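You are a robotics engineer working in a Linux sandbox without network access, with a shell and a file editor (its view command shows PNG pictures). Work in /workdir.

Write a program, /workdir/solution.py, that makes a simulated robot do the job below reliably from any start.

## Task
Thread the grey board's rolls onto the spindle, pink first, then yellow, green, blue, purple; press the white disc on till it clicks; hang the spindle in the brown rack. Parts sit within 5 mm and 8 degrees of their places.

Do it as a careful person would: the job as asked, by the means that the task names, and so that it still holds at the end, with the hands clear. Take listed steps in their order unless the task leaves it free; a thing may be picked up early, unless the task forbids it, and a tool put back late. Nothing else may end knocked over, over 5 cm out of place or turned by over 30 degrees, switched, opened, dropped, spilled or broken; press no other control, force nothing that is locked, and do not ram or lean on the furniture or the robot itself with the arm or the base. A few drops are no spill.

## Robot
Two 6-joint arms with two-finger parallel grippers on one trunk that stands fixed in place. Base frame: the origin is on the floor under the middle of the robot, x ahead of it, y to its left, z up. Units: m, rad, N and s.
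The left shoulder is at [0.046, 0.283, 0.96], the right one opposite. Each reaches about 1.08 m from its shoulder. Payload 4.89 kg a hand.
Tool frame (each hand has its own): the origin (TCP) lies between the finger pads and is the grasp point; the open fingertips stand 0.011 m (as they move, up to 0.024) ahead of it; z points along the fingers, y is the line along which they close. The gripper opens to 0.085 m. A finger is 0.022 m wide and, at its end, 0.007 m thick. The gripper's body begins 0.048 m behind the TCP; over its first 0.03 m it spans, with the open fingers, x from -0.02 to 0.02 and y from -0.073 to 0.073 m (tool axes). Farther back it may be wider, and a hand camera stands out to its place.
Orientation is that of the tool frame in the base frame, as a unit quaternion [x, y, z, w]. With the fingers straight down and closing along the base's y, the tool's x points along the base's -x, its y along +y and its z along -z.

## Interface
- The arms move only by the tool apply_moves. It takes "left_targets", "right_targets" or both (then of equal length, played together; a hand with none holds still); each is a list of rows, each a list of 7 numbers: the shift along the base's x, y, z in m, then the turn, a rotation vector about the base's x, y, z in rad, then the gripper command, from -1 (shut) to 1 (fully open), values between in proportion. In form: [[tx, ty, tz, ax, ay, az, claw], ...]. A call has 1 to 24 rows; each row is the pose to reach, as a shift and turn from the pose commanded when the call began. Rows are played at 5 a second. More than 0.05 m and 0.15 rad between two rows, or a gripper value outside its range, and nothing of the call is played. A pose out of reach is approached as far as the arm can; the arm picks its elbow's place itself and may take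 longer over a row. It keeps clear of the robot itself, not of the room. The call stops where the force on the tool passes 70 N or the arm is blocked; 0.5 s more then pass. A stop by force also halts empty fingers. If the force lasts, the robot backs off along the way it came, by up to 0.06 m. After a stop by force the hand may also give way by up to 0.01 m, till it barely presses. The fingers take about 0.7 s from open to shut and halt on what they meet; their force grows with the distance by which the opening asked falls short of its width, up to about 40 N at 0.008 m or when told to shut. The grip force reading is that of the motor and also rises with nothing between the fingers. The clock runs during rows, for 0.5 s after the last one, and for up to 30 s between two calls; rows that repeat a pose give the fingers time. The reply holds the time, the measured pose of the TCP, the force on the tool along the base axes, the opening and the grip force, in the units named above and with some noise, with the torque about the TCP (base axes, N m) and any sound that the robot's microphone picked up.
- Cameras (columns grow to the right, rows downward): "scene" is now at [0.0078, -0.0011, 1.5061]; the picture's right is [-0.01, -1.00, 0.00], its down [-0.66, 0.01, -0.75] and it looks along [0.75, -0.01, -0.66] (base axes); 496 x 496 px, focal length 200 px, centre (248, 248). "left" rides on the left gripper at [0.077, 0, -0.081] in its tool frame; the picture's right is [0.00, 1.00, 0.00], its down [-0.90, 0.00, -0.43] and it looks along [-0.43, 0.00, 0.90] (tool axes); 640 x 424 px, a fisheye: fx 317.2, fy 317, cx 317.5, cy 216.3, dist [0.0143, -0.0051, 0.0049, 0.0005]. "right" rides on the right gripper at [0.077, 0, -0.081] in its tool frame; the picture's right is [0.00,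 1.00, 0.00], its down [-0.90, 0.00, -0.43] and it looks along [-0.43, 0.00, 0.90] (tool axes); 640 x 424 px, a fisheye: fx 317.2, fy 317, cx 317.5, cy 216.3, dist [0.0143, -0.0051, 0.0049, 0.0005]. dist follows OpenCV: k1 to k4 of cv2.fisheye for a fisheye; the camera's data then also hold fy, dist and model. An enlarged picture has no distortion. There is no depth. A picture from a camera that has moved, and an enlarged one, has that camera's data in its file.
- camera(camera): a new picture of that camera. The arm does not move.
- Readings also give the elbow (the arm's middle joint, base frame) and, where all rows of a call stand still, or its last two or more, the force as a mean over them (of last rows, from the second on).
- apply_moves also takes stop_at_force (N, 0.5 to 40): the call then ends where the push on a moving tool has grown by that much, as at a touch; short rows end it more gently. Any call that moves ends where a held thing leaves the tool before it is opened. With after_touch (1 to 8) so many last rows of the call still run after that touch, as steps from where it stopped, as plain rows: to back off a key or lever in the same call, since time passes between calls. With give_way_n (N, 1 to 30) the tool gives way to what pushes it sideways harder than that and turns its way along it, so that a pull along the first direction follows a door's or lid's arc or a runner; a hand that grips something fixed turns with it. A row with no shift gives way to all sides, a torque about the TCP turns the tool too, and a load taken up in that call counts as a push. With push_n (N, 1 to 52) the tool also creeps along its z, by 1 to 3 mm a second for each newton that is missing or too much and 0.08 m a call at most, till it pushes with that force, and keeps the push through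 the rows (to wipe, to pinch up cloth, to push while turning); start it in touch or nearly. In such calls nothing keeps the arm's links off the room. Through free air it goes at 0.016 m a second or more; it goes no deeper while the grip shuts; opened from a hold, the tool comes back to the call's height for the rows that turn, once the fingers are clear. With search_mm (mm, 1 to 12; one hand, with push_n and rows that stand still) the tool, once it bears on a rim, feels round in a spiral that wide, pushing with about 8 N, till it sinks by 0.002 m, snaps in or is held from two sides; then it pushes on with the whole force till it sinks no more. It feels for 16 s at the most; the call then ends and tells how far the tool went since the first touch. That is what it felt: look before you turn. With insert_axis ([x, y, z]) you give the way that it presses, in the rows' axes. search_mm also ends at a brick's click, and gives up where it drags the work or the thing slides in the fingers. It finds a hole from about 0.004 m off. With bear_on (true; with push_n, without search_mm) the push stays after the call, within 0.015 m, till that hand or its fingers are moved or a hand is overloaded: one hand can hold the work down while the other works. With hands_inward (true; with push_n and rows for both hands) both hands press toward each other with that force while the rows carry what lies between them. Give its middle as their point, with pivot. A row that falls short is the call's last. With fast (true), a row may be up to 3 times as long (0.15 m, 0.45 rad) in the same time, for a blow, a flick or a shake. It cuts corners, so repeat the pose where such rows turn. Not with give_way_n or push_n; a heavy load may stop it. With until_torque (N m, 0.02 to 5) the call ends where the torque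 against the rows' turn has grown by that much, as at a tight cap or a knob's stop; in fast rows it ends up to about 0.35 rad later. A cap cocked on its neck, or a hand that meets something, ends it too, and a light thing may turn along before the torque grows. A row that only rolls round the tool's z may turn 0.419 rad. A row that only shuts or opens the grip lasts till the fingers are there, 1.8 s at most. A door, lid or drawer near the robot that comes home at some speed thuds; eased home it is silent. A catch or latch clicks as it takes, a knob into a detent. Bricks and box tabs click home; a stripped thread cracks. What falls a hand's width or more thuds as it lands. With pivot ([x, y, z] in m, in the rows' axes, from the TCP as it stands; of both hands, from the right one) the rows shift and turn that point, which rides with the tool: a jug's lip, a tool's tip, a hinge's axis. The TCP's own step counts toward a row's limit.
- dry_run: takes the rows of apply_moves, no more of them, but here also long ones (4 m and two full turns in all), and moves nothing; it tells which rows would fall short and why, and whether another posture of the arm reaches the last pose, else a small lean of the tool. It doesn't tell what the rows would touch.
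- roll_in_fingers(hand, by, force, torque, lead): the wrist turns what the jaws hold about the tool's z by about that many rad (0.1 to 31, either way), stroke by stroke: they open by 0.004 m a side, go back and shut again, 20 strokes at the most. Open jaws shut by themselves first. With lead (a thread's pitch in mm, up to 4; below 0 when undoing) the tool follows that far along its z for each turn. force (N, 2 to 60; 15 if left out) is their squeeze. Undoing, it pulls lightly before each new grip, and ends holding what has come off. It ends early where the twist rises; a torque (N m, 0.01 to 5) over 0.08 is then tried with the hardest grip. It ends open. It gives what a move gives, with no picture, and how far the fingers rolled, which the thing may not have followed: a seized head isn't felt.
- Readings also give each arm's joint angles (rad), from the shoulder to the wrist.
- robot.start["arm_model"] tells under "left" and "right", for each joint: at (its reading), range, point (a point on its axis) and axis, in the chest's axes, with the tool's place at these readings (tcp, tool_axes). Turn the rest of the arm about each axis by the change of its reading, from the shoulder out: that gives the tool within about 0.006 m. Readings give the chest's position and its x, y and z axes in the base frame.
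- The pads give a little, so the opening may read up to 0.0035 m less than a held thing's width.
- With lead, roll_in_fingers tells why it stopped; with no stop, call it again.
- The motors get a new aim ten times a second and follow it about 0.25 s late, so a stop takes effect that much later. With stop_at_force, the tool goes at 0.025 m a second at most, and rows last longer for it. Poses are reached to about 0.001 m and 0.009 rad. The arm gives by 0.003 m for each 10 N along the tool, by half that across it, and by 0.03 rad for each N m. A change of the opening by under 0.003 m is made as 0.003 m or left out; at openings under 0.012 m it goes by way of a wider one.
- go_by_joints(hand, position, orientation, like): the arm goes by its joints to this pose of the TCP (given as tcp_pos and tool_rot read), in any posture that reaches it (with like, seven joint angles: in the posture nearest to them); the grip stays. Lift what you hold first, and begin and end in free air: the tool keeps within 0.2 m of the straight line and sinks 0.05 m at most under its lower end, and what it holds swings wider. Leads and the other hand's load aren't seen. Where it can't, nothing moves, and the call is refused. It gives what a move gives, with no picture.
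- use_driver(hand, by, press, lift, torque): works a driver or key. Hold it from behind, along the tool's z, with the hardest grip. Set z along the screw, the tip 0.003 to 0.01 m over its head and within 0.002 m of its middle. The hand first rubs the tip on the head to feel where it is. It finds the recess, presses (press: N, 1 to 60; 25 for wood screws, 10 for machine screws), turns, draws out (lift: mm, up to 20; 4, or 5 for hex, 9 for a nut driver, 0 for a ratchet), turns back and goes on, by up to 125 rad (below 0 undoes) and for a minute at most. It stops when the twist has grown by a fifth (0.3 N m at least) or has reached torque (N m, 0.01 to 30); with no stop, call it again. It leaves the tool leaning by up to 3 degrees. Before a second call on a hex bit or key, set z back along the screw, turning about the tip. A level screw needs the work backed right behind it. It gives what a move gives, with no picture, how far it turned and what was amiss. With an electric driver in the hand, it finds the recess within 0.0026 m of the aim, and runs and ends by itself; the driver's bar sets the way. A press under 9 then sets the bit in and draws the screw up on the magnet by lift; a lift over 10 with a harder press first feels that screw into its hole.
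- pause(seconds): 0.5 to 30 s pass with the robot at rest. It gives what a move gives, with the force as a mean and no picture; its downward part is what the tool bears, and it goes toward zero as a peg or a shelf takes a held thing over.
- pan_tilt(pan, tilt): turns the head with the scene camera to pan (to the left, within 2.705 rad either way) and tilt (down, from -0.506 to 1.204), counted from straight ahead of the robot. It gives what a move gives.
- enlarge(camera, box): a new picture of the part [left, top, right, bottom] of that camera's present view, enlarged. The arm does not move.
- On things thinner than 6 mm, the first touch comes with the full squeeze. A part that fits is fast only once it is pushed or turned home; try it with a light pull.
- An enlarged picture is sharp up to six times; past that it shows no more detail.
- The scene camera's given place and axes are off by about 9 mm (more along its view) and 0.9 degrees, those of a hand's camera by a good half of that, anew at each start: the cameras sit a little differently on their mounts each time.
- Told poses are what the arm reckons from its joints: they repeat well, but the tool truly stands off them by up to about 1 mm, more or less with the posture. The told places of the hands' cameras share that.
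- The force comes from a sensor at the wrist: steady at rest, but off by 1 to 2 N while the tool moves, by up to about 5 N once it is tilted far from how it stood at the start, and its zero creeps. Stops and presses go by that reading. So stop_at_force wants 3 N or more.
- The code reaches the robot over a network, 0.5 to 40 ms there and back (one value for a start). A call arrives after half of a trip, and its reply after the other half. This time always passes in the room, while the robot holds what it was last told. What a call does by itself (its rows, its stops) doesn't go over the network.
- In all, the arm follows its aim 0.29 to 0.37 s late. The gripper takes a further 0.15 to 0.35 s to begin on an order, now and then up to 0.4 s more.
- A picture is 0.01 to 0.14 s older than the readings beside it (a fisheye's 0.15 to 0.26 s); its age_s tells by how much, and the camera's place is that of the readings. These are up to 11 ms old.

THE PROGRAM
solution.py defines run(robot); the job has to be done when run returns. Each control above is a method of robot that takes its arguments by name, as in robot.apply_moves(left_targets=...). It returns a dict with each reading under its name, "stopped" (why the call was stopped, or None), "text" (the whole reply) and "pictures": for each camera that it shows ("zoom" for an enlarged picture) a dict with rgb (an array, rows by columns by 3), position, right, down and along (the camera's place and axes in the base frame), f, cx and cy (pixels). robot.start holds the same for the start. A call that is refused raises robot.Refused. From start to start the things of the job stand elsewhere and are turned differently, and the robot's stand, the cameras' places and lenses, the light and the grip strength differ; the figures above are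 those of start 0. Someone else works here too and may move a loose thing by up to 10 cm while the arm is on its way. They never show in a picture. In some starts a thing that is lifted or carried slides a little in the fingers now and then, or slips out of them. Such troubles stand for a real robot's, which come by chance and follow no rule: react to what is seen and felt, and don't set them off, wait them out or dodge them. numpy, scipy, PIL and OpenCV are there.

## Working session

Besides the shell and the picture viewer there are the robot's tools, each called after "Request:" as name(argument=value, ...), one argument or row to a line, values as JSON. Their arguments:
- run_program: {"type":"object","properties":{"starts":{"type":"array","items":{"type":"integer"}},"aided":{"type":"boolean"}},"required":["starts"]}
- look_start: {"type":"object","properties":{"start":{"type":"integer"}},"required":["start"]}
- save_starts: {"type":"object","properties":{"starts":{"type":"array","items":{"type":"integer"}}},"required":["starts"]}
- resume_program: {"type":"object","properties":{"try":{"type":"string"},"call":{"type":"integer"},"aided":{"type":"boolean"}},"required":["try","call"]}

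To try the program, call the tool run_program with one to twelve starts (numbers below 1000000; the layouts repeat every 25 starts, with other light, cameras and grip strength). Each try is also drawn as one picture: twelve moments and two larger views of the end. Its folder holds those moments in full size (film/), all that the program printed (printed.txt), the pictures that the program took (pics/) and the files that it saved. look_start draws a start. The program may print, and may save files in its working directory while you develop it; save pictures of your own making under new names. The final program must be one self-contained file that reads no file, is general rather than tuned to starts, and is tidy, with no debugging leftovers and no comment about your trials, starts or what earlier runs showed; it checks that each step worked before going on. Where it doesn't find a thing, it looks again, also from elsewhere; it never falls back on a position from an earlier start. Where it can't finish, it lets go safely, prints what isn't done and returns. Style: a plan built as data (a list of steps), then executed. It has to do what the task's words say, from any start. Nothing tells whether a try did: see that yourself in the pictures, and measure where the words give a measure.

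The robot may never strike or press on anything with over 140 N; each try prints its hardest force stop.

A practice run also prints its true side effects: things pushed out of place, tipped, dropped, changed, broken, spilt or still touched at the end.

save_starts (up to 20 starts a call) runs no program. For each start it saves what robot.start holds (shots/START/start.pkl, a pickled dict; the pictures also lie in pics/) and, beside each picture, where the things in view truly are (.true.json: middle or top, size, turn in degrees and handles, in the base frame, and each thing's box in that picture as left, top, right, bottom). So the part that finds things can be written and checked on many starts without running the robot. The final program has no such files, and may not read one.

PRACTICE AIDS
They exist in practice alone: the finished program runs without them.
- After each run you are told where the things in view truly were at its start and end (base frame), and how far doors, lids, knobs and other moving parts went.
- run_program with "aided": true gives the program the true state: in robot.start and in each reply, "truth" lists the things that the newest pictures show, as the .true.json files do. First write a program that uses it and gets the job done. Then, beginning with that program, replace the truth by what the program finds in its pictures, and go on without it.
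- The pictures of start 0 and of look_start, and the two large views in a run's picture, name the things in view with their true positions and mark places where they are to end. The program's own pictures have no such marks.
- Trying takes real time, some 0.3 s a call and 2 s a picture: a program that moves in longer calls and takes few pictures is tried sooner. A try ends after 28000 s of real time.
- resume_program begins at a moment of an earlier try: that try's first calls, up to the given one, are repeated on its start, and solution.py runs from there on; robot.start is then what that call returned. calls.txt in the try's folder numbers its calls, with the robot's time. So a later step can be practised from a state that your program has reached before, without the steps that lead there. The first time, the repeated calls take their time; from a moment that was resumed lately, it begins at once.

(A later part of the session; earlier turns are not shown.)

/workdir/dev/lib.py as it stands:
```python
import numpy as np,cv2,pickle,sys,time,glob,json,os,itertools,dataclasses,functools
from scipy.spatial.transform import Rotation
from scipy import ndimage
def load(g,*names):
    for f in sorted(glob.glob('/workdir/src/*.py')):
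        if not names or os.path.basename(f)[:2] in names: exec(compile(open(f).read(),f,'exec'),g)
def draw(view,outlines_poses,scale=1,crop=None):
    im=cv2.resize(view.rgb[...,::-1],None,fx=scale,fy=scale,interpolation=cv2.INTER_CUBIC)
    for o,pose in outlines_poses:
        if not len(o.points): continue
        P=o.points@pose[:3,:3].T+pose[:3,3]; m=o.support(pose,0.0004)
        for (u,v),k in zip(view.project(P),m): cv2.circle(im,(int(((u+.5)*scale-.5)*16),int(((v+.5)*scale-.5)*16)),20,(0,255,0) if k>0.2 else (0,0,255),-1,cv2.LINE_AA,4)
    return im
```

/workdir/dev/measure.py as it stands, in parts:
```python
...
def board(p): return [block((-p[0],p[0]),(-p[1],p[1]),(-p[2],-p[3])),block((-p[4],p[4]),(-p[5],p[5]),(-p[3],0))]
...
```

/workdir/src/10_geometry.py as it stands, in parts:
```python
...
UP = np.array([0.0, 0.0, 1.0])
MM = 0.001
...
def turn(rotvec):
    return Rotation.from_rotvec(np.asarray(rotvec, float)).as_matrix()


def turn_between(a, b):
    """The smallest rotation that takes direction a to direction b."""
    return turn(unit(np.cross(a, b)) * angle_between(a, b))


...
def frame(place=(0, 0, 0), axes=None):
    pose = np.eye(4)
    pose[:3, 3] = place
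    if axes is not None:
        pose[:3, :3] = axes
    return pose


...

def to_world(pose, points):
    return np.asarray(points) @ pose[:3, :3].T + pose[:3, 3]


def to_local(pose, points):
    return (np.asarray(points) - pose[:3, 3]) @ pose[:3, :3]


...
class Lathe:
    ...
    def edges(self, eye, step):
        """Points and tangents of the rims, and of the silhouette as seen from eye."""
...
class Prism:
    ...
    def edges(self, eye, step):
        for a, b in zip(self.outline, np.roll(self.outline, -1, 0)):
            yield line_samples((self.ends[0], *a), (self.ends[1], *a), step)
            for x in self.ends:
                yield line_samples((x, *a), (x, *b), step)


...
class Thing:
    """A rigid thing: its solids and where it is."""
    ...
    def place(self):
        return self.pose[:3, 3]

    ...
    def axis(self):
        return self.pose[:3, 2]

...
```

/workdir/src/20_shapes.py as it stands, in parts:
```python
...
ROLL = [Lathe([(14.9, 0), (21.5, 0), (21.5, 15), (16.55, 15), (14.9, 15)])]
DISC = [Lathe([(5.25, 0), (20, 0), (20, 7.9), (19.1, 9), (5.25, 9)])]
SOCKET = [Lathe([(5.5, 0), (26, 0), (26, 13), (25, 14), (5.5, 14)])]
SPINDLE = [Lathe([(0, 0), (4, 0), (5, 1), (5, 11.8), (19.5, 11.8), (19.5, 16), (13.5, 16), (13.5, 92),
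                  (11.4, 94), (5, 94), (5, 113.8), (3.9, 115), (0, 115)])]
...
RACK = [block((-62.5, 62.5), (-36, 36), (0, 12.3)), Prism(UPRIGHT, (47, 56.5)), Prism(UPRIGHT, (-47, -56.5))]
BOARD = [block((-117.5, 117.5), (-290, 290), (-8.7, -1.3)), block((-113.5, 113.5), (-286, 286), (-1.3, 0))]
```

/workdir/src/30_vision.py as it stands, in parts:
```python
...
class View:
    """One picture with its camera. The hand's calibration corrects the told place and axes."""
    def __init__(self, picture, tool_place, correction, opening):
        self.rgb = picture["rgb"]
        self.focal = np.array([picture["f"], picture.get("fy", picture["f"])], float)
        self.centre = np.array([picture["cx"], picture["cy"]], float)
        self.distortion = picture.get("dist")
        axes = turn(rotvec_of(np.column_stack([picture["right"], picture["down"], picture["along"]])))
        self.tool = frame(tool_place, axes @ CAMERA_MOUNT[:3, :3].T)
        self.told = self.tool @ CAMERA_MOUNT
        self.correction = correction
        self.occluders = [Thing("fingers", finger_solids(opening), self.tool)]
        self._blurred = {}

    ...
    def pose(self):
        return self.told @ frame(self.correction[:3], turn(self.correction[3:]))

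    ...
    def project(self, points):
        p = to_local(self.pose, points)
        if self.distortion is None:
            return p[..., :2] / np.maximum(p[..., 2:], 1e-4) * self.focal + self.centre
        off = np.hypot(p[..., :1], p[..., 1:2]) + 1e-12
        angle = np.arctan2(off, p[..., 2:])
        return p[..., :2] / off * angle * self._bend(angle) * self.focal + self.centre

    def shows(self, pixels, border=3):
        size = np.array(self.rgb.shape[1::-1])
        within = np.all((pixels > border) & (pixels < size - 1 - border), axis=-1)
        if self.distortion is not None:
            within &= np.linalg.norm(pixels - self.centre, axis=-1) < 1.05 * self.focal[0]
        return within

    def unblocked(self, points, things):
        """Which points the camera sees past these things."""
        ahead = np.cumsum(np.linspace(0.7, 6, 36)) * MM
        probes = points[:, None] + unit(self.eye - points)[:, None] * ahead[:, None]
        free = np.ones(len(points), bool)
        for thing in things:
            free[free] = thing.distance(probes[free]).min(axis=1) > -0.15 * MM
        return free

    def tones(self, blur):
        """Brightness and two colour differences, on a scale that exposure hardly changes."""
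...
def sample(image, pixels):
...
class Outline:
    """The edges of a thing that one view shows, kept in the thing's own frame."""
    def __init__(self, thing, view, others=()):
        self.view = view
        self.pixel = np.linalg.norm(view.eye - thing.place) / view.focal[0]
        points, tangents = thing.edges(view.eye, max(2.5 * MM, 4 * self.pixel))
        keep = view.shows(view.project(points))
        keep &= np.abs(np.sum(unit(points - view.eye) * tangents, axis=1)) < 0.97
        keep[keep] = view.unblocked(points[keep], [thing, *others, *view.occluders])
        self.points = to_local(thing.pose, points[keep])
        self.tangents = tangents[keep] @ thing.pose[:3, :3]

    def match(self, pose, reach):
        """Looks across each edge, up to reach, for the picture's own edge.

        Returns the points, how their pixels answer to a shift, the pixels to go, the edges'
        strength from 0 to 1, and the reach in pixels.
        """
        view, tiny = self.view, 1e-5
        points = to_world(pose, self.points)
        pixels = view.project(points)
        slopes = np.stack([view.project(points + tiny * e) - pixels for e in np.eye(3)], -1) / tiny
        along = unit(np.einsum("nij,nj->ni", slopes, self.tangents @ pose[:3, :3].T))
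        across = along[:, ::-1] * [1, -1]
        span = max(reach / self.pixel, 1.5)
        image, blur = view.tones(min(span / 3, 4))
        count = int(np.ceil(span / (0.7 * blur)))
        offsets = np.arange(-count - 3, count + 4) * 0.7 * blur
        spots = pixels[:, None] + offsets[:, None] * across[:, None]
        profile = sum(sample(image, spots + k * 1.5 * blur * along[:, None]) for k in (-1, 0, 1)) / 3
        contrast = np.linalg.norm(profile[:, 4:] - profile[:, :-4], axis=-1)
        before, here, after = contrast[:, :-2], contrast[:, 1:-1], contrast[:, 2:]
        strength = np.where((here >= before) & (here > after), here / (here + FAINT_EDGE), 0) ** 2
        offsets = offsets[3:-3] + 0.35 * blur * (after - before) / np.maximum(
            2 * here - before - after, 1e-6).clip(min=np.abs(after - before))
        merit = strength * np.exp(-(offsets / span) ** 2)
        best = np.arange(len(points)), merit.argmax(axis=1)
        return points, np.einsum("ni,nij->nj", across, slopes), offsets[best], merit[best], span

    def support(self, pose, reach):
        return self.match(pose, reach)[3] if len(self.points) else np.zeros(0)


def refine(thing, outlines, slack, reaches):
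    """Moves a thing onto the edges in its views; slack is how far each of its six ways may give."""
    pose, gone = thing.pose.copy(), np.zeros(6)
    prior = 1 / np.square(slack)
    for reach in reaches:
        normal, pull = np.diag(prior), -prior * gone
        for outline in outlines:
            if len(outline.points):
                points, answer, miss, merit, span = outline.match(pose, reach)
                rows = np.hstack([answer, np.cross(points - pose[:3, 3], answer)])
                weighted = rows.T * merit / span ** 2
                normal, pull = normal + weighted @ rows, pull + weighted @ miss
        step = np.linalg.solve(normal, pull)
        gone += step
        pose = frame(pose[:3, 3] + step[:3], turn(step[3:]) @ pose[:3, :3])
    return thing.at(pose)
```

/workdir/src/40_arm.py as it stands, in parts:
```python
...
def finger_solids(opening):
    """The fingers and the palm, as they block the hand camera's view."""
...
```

View /workdir/pics/a.png

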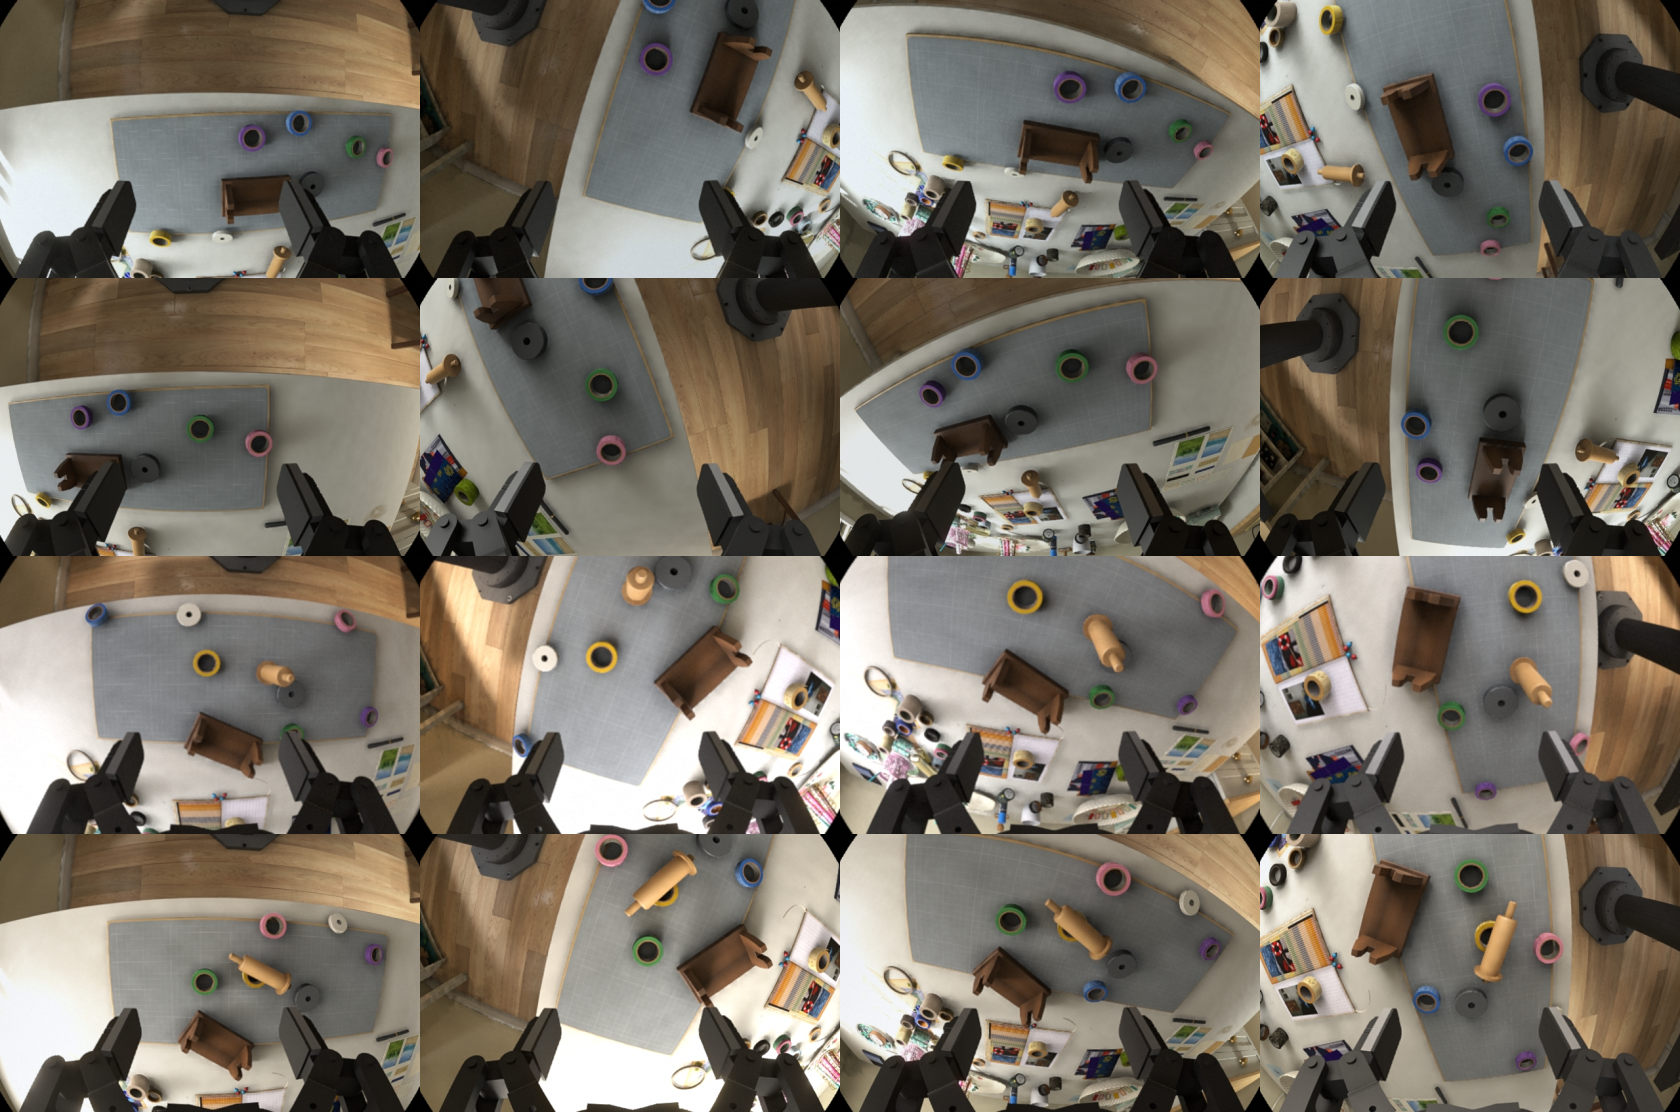

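```bash
cd /workdir; cat > src/35_find.py <<'E'
# ---------------------------------------------------------------- finding the board

DESK_HEIGHT = 0.75     # where the search for the board starts; the fit measures it
BOARD_THICKNESS = 8.7 * MM
FREE = np.array([20 * MM] * 3 + [0.5] * 3)
LEVEL = np.array([20 * MM] * 3 + [1e-4, 1e-4, 0.5])


def ground_grid(low, high, step, height):
    x, y = np.meshgrid(np.arange(low[0], high[0], step), np.arange(low[1], high[1], step), indexing="ij")
    return np.stack([x, y, np.full_like(x, height)], -1)


def find_board(views):
    """The dark oblong on the pale desk."""
    step = 3 * MM
    grid = ground_grid((0.35, -0.8), (1.35, 0.8), step, DESK_HEIGHT + BOARD_THICKNESS)
    total, count = np.zeros(grid.shape[:2]), np.zeros(grid.shape[:2])
    for view in views:
        pixels = view.project(grid)
        seen = view.sees(pixels)
        brightness = sample(view.tones(1)[0], pixels)[..., 0]
        total += seen * np.clip(brightness - np.median(brightness[seen]), -0.5, 0.5)
        count += seen
    plan = (total / (count + 0.1)).astype(np.float32)
    offsets = ground_grid((-0.33, -0.33), (0.331, 0.331), step, 0)
    best = (0, None)
    for yaw in np.radians(np.arange(-90, 90, 2)):
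        x, y = np.abs(offsets @ turn(UP * yaw))[..., :2].transpose(2, 0, 1)
        beyond = np.maximum(x - 0.115, y - 0.288)
        outer, inner = (beyond > 0) & (beyond < 0.015), (beyond < 0) & (beyond > -0.015)
        response = cv2.filter2D(plan, -1, (outer / outer.sum() - inner / inner.sum()).astype(np.float32))
        peak = np.unravel_index(response.argmax(), response.shape)
        if response[peak] > best[0]:
            best = response[peak], frame(grid[peak], turn(UP * yaw))
    return Thing("board", BOARD, best[1]) if best[0] > 0.1 else None


def calibrate(views, things, reaches):
    """Fits the things' poses and the corrections of the cameras to all the views at once."""
    cameras = list({id(view.correction): view.correction for view in views}.values())
    size = 6 * len(things) + 7 * len(cameras)
    slack = np.concatenate([LEVEL if thing.axis[2] > 0.9999 else FREE for thing in things]
                           + [[6 * MM] * 3 + [0.012] * 3 + [FOC]] * len(cameras))
    outlines = [(i, Outline(thing, view, things[:i] + things[i + 1:]))
                for i, thing in enumerate(things) for view in views]
    for reach in reaches:
        normal = np.diag(1 / slack ** 2)
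        pull = -normal @ np.concatenate([np.zeros(6 * len(things)), *cameras])
        for i, outline in outlines:
            if not len(outline.points):
                continue
            view = outline.view
            points, answer, miss, merit, span = outline.match(things[i].pose, reach)
            axes, along = view.told[:3, :3], view.pose[:3, 2]
            rays = points - view.eye
            rows = np.zeros((len(points), size))
            rows[:, 6 * i:6 * i + 6] = np.hstack([answer, np.cross(points - things[i].place, answer)])
            first = 6 * len(things) + 7 * [c is view.correction for c in cameras].index(True)
            rows[:, first:first + 7] = np.column_stack([-answer @ axes, -np.cross(rays, answer) @ axes, outline.spread])
            weighted = rows.T * merit / span ** 2
            normal, pull = normal + weighted @ rows, pull + weighted @ miss
        step = np.linalg.solve(normal, pull)
        for i, thing in enumerate(things):
            thing.pose = nudged(thing.pose, step[6 * i:6 * i + 6])
        for k, correction in enumerate(cameras):
            correction += step[6 * len(things) + 7 * k:][:7]


E
python3 - <<'E'
s=open('src/30_vision.py').read()
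s=s.replace('''        self.occluders = [Thing("fingers", finger_solids(opening), self.tool)]
''','''        self.fingers = Thing("fingers", finger_solids(opening), self.tool)
        self._open = None
''')
s=s.replace("turn(self.correction[3:])","turn(self.correction[3:6])")
s=s.replace('''        p = to_local(self.pose, points)
''','''        p, focal = to_local(self.pose, points), self.focal * (1 + self.correction[6])
''').replace("* self.focal + self.centre","* focal + self.centre")
s=s.replace("*view.occluders]","view.fingers]")
s=s.replace('''    def unblocked(self''','''    def sees(self, pixels):
        """Which pixels lie in the picture and clear of the fingers."""
        if self._open is None:
            self._open = np.ones(self.rgb.shape[:2], np.uint8)
            for solid in self.fingers.solids:
                corners = np.vstack([points for points, _ in solid.edges(None, 4 * MM)])
                corners = to_world(self.tool, corners[corners[:, 2] > -0.07])
                cv2.fillConvexPoly(self._open, cv2.convexHull(self.project(corners).astype(np.int32)), 0)
        return self.shows(pixels) & (sample(self._open, pixels) > 0)

    def unblocked(self''')
s=s.replace('''        span = max(reach''','''        self.spread = np.sum(across * (pixels - view.centre), axis=1)
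        span = max(reach''')
s=s.replace("pose = frame(pose[:3, 3] + step[:3], turn(step[3:]) @ pose[:3, :3])","pose = nudged(pose, step)")
open('src/30_vision.py','w').write(s)
s=open('src/10_geometry.py').read()
s=s.replace('''def to_world''','''def nudged(pose, step):
    """The pose shifted by step[:3] and turned about its own origin by step[3:]."""
    return frame(pose[:3, 3] + step[:3], turn(step[3:]) @ pose[:3, :3])


def to_world''',1)
open('src/10_geometry.py','w').write(s)
E
cat >> dev/lib.py <<'E'
np.set_printoptions(suppress=True,linewidth=170,precision=2)
cv2.setNumThreads(1)
E
cat > dev/t_cal.py <<'E'
from lib import *; load(globals(),'00','10','20','30','35','40')
from multiprocessing import Pool
FOC=float(sys.argv[1])
def true_things(T,board):
    out=[]
    for k,t in T.items():
        n=k.split()[0] if 'washi roll' in k else {'end disc':'disc','wooden spindle':'spindle','walnut tape rack':'rack'}.get(k)
        if not n: continue
        S={'disc':DISC,'spindle':SPINDLE,'rack':RACK}.get(n,ROLL); H=t['size'][2]; c=np.array(t['centre']); tilt=np.radians(t['tilt']); yaw=np.radians(t['yaw'])
        ax=UP
        if n=='spindle' and tilt>1: ax=None
        elif tilt:
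            l=to_local(board.pose,c); e=np.abs(l[:2])-[.1175,.29]; d=np.zeros(3); i=e.argmax(); d[i]=np.sign(l[i]); ax=np.cos(tilt)*UP+np.sin(tilt)*board.pose[:3,:3]@d
        if ax is None: continue
        out.append(Thing(n,S,frame(c-ax*H/2,turn_between(UP,ax)@turn(UP*yaw))))
    out.append(Thing('socket',SOCKET,frame(to_world(board.pose,[.0205,.0753,0]))))
    return out
def one(f):
    L,T=pickle.load(open(f,'rb')); t0=time.time()
    C={'left':np.zeros(7),'right':np.zeros(7)}
    V=[View(l['pic'],l['pos'],C[l['hand']],l['w']) for l in L if l['tag']=='survey']
    b=find_board(V); p0=b.place.copy(); t1=time.time()
    calibrate(V,[b],np.array([12,12,9,9,6,6,4,4,3,3,2,2,1.5,1.5,1,1])*MM); t2=time.time()
    c1={h:c.copy() for h,c in C.items()}; z1=b.place[2]
    sup=np.concatenate([Outline(b,v).support(b.pose,MM) for v in V]).mean()
    th=true_things(T,b); p1=[t.place.copy() for t in th]
    calibrate(V,[b]+th,np.array([3,3,2,2,2,1.5,1.5,1,1,1,1,1])*MM)
    d=np.array([t.place-p for t,p in zip(th,p1)])*1000
    pickle.dump((C,[(t.name,t.pose) for t in [b]+th]),open(f[:-7]+'gt.pkl','wb'))
    return f"{f[18:-8]} sup {sup:.2f} d0 {(b.place-p0)*1000} z {z1*1000:.1f} {b.place[2]*1000:.1f} mean {d.mean(0)} sd {d.std(0)} t {t1-t0:.0f} {t2-t1:.0f} {time.time()-t2:.0f}\n"+"\n".join(f"    {C[h]*1000} d {(C[h]-c1[h])*1000}" for h in C)
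if __name__=='__main__':
    with Pool(2) as p: print("\n".join(p.map(one,sorted(glob.glob('/workdir/runs/007*/log.pkl')))))
E
cd dev; export OMP_NUM_THREADS=1 OPENBLAS_NUM_THREADS=1; time python3 t_cal.py 0.01
```

```text
start0 sup 0.27 d0 [ 2.19 -0.81 -7.  ] z 752.8 751.7 mean [-0.22  1.26  0.59] sd [1.65 0.91 0.78] t 1 0 1
    [  5.39   2.56   8.74   1.72  -4.5   -6.17 -12.87] d [  3.12   1.6    8.67   4.92  -8.72   4.44 -10.8 ]
    [ 0.49  2.81  2.22  1.61  2.28  2.99 -6.58] d [ 1.96 -1.16  3.01 -0.87 -9.39  9.02 -1.69]
start1 sup 0.25 d0 [ 1.2   0.13 -7.12] z 748.2 751.6 mean [-0.74 -0.1   0.54] sd [0.87 1.11 2.15] t 1 0 1
    [ 0.19 -4.77  9.14 -6.48 -6.25  1.37  8.35] d [ 3.01  0.72 -1.79 -0.27 -6.46  3.73  0.41]
    [ 0.69 -2.82 -2.26 -8.2   2.84  0.    8.39] d [ 1.83  1.17 -8.67  2.34 -6.37  6.47  8.2 ]
start10 sup 0.24 d0 [ -1.94  -4.36 -11.7 ] z 745.0 747.0 mean [-0.73 -2.09 -0.02] sd [1.47 3.01 2.33] t 1 0 1
    [-2.61  2.17 -7.61  1.48 -1.98  3.81 23.32] d [  3.74   1.99 -11.26   3.7   -4.11  -0.7   11.93]
    [-5.19 -5.44 -0.85 -1.5   5.83 -4.3  11.82] d [-5.59  7.9  -8.89 18.56  7.23  0.4   5.57]
start11 sup 0.25 d0 [ 2.27  3.7  -7.61] z 752.3 751.1 mean [-1.22 -0.41 -1.67] sd [2.56 3.56 2.65] t 1 0 1
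    [ 0.12 -3.85  8.93  4.71 -2.05  1.78  0.74] d [ 1.98  1.77  0.56  1.96  0.97 -0.95 -2.03]
    [ 0.44  2.45 -3.73  3.54  9.83 -1.32  7.83] d [-1.79  8.75 -0.76 20.07 -0.28 -2.49  4.86]
start12 sup 0.26 d0 [-1.53  3.39 -5.84] z 751.4 752.9 mean [ 0.11  0.   -0.48] sd [0.51 3.26 1.76] t 1 0 1
    [ 2.27  2.67  9.1   2.24  7.91 -2.62 -4.07] d [-3.79  6.01 -1.22  5.13 14.9  10.87 -4.43]
    [ 0.1   1.6  -5.57  0.15  4.4   2.45  2.4 ] d [  6.16   2.66   1.38   4.41 -14.5   -5.05  -2.3 ]
start3 sup 0.24 d0 [ -0.27  -2.63 -13.91] z 744.2 744.8 mean [-0.61 -0.78 -0.26] sd [0.9  0.57 2.47] t 1 0 1
    [-2.7   3.61  2.95 15.96 17.43 -3.18 -5.01] d [-3.96  4.84 -0.59  7.64  7.13  9.6  -5.64]
    [-1.77 -3.22  3.82 -6.13  7.14  5.1   2.39] d [-1.12  3.98 -0.76 14.36 -0.43  7.47  1.84]
start4 sup 0.24 d0 [-2.16 -5.04 -4.34] z 755.5 754.4 mean [-0.61  0.6   0.43] sd [0.64 0.58 1.32] t 1 0 1
    [-3.93  2.8   3.67 -4.45  1.83 -7.56  0.3 ] d [ 0.27  1.81 -2.08  8.12  0.63 -2.09 -5.91]
    [-3.69 -2.23 -4.66  0.52  3.55  6.66  9.31] d [-2.91 -1.22 -6.72  0.82  7.65 -0.59  3.53]
start5 sup 0.36 d0 [-2.22 -0.12  0.03] z 758.3 758.7 mean [ 0.27 -0.03  0.42] sd [0.45 1.02 0.35] t 1 0 1
    [ 0.32  0.89 -5.73  3.51  0.01 13.85 -1.53] d [-0.64  0.42  1.64  0.78  2.56 -0.22 -6.87]
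    [ 3.69  2.84  0.52 10.51  1.35 10.4  -3.39] d [ 1.22  0.85  1.62  1.9  -4.31 -0.6  -6.39]
start6 sup 0.24 d0 [ 3.54  0.95 -6.17] z 751.7 752.5 mean [ 0.06 -0.91 -0.2 ] sd [1.52 1.69 2.19] t 1 0 1
    [-5.97  1.13  2.61  3.76 10.54  0.24  4.66] d [-1.74  1.2  -1.88  3.04  6.63 -0.41 -7.54]
    [-2.27 -0.06 -4.48 -8.28  3.94  8.57 12.14] d [ 0.   -1.6  -6.25 -3.19  0.82 -1.48  3.79]
start7 sup 0.23 d0 [ 6.44  3.69 -2.44] z 756.2 756.3 mean [-0.23  0.43  1.89] sd [1.07 1.58 1.2 ] t 1 0 1
    [-2.79 -2.54 -3.33  5.51  1.1   3.53  6.63] d [ 2.49  2.55 -2.94  3.83 -2.9  -6.28  1.85]
    [ -1.81   3.86  -5.3    4.89   3.03 -17.87   6.16] d [ 1.13  0.52  0.58  0.27 -1.76 -4.94  1.18]
start8 sup 0.37 d0 [ 0.66 -5.52  0.31] z 759.0 759.0 mean [ 0.69 -0.46  0.98] sd [0.33 0.41 0.35] t 1 0 1
    [ 2.12 -4.05 -6.63 -4.55 -2.03  0.03 -2.1 ] d [  1.65   1.19 -11.99   1.3   -4.64   3.54  21.36]
    [5.04 1.31 7.57 2.6  5.6  4.77 2.96] d [ 0.13  0.46 -0.27  1.25 -3.47  7.3   0.86]
start9 sup 0.28 d0 [ 2.23  0.45 -9.45] z 746.0 749.3 mean [ 0.32  0.06 -0.6 ] sd [0.8  1.09 1.37] t 1 0 1
    [-6.17  0.83  9.89  0.43 18.26  7.71 -9.63] d [-5.88  4.22  2.63  3.01 11.63  2.65 -8.79]
    [ 3.62 -0.09  2.92 -3.17 -4.43 -1.83  3.64] d [  4.44   1.19   3.64  -1.45 -11.    -4.14  -4.  ]
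real	0m14.908s
user	0m26.957s
sys	0m0.833s
```

```bash
cd /workdir && ls -la . src dev runs | head -100 && wc src/*
```

```text
.:
total 64
drwxr-xr-x  8 agent agent  4096 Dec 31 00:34 .
drwxr-xr-x 22 root  root   4096 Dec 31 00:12 ..
drwxr-xr-x  2 agent agent  4096 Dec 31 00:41 dev
drwxr-xr-x  2 agent agent  4096 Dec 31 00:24 pics
drwxr-xr-x 18 agent agent  4096 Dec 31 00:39 runs
drwxr-xr-x 35 agent agent  4096 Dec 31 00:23 shots
-rw-r--r--  1 agent agent 21316 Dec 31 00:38 solution.py
drwxr-xr-x  2 agent agent  4096 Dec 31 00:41 src
drwxr-xr-x  3 agent agent  4096 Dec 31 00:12 start0
-rw-r--r--  1 agent agent   509 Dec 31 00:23 tab.py

dev:
total 48
drwxr-xr-x 2 agent agent 4096 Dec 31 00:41 .
drwxr-xr-x 8 agent agent 4096 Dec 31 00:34 ..
-rw-r--r-- 1 agent agent 1904 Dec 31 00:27 base0.py
-rw-r--r-- 1 agent agent 3759 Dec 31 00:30 cal0.py
-rw-r--r-- 1 agent agent  293 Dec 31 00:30 fix2.pkl
-rw-r--r-- 1 agent agent  876 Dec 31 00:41 lib.py
-rw-r--r-- 1 agent agent 5051 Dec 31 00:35 measure.py
-rw-r--r-- 1 agent agent  738 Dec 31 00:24 mos.py
-rw-r--r-- 1 agent agent  887 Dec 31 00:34 rect.py
-rw-r--r-- 1 agent agent 2056 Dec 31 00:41 t_cal.py
-rw-r--r-- 1 agent agent  409 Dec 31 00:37 t_kin.py

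runs:
total 72
drwxr-xr-x 18 agent agent 4096 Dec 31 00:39 .
drwxr-xr-x  8 agent agent 4096 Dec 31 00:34 ..
drwxr-xr-x  3 agent agent 4096 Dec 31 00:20 002_start1
drwxr-xr-x  4 agent agent 4096 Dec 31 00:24 004_start1
drwxr-xr-x  4 agent agent 4096 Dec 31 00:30 005_start2
drwxr-xr-x  4 agent agent 4096 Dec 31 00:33 006_start16
drwxr-xr-x  4 agent agent 4096 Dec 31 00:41 007_start0
drwxr-xr-x  4 agent agent 4096 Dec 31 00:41 007_start1
drwxr-xr-x  4 agent agent 4096 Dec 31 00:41 007_start10
drwxr-xr-x  4 agent agent 4096 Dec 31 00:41 007_start11
drwxr-xr-x  4 agent agent 4096 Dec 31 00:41 007_start12
drwxr-xr-x  4 agent agent 4096 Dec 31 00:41 007_start3
drwxr-xr-x  4 agent agent 4096 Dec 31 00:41 007_start4
drwxr-xr-x  4 agent agent 4096 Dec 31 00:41 007_start5
drwxr-xr-x  4 agent agent 4096 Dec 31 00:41 007_start6
drwxr-xr-x  4 agent agent 4096 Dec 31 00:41 007_start7
drwxr-xr-x  4 agent agent 4096 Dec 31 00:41 007_start8
drwxr-xr-x  4 agent agent 4096 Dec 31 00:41 007_start9

src:
total 44
drwxr-xr-x 2 agent agent 4096 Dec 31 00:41 .
drwxr-xr-x 8 agent agent 4096 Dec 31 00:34 ..
-rw-r--r-- 1 agent agent  252 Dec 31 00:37 00_head.py
-rw-r--r-- 1 agent agent 5755 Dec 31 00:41 10_geometry.py
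-rw-r--r-- 1 agent agent  913 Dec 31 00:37 20_shapes.py
-rw-r--r-- 1 agent agent 7253 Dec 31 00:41 30_vision.py
-rw-r--r-- 1 agent agent 3562 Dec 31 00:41 35_find.py
-rw-r--r-- 1 agent agent 4915 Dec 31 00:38 40_arm.py
   11    38   252 src/00_head.py
  169   716  5755 src/10_geometry.py
   15   131   913 src/20_shapes.py
  152   828  7253 src/30_vision.py
   69   456  3562 src/35_find.py
   95   796  4915 src/40_arm.py
  511  2965 22650 total
```

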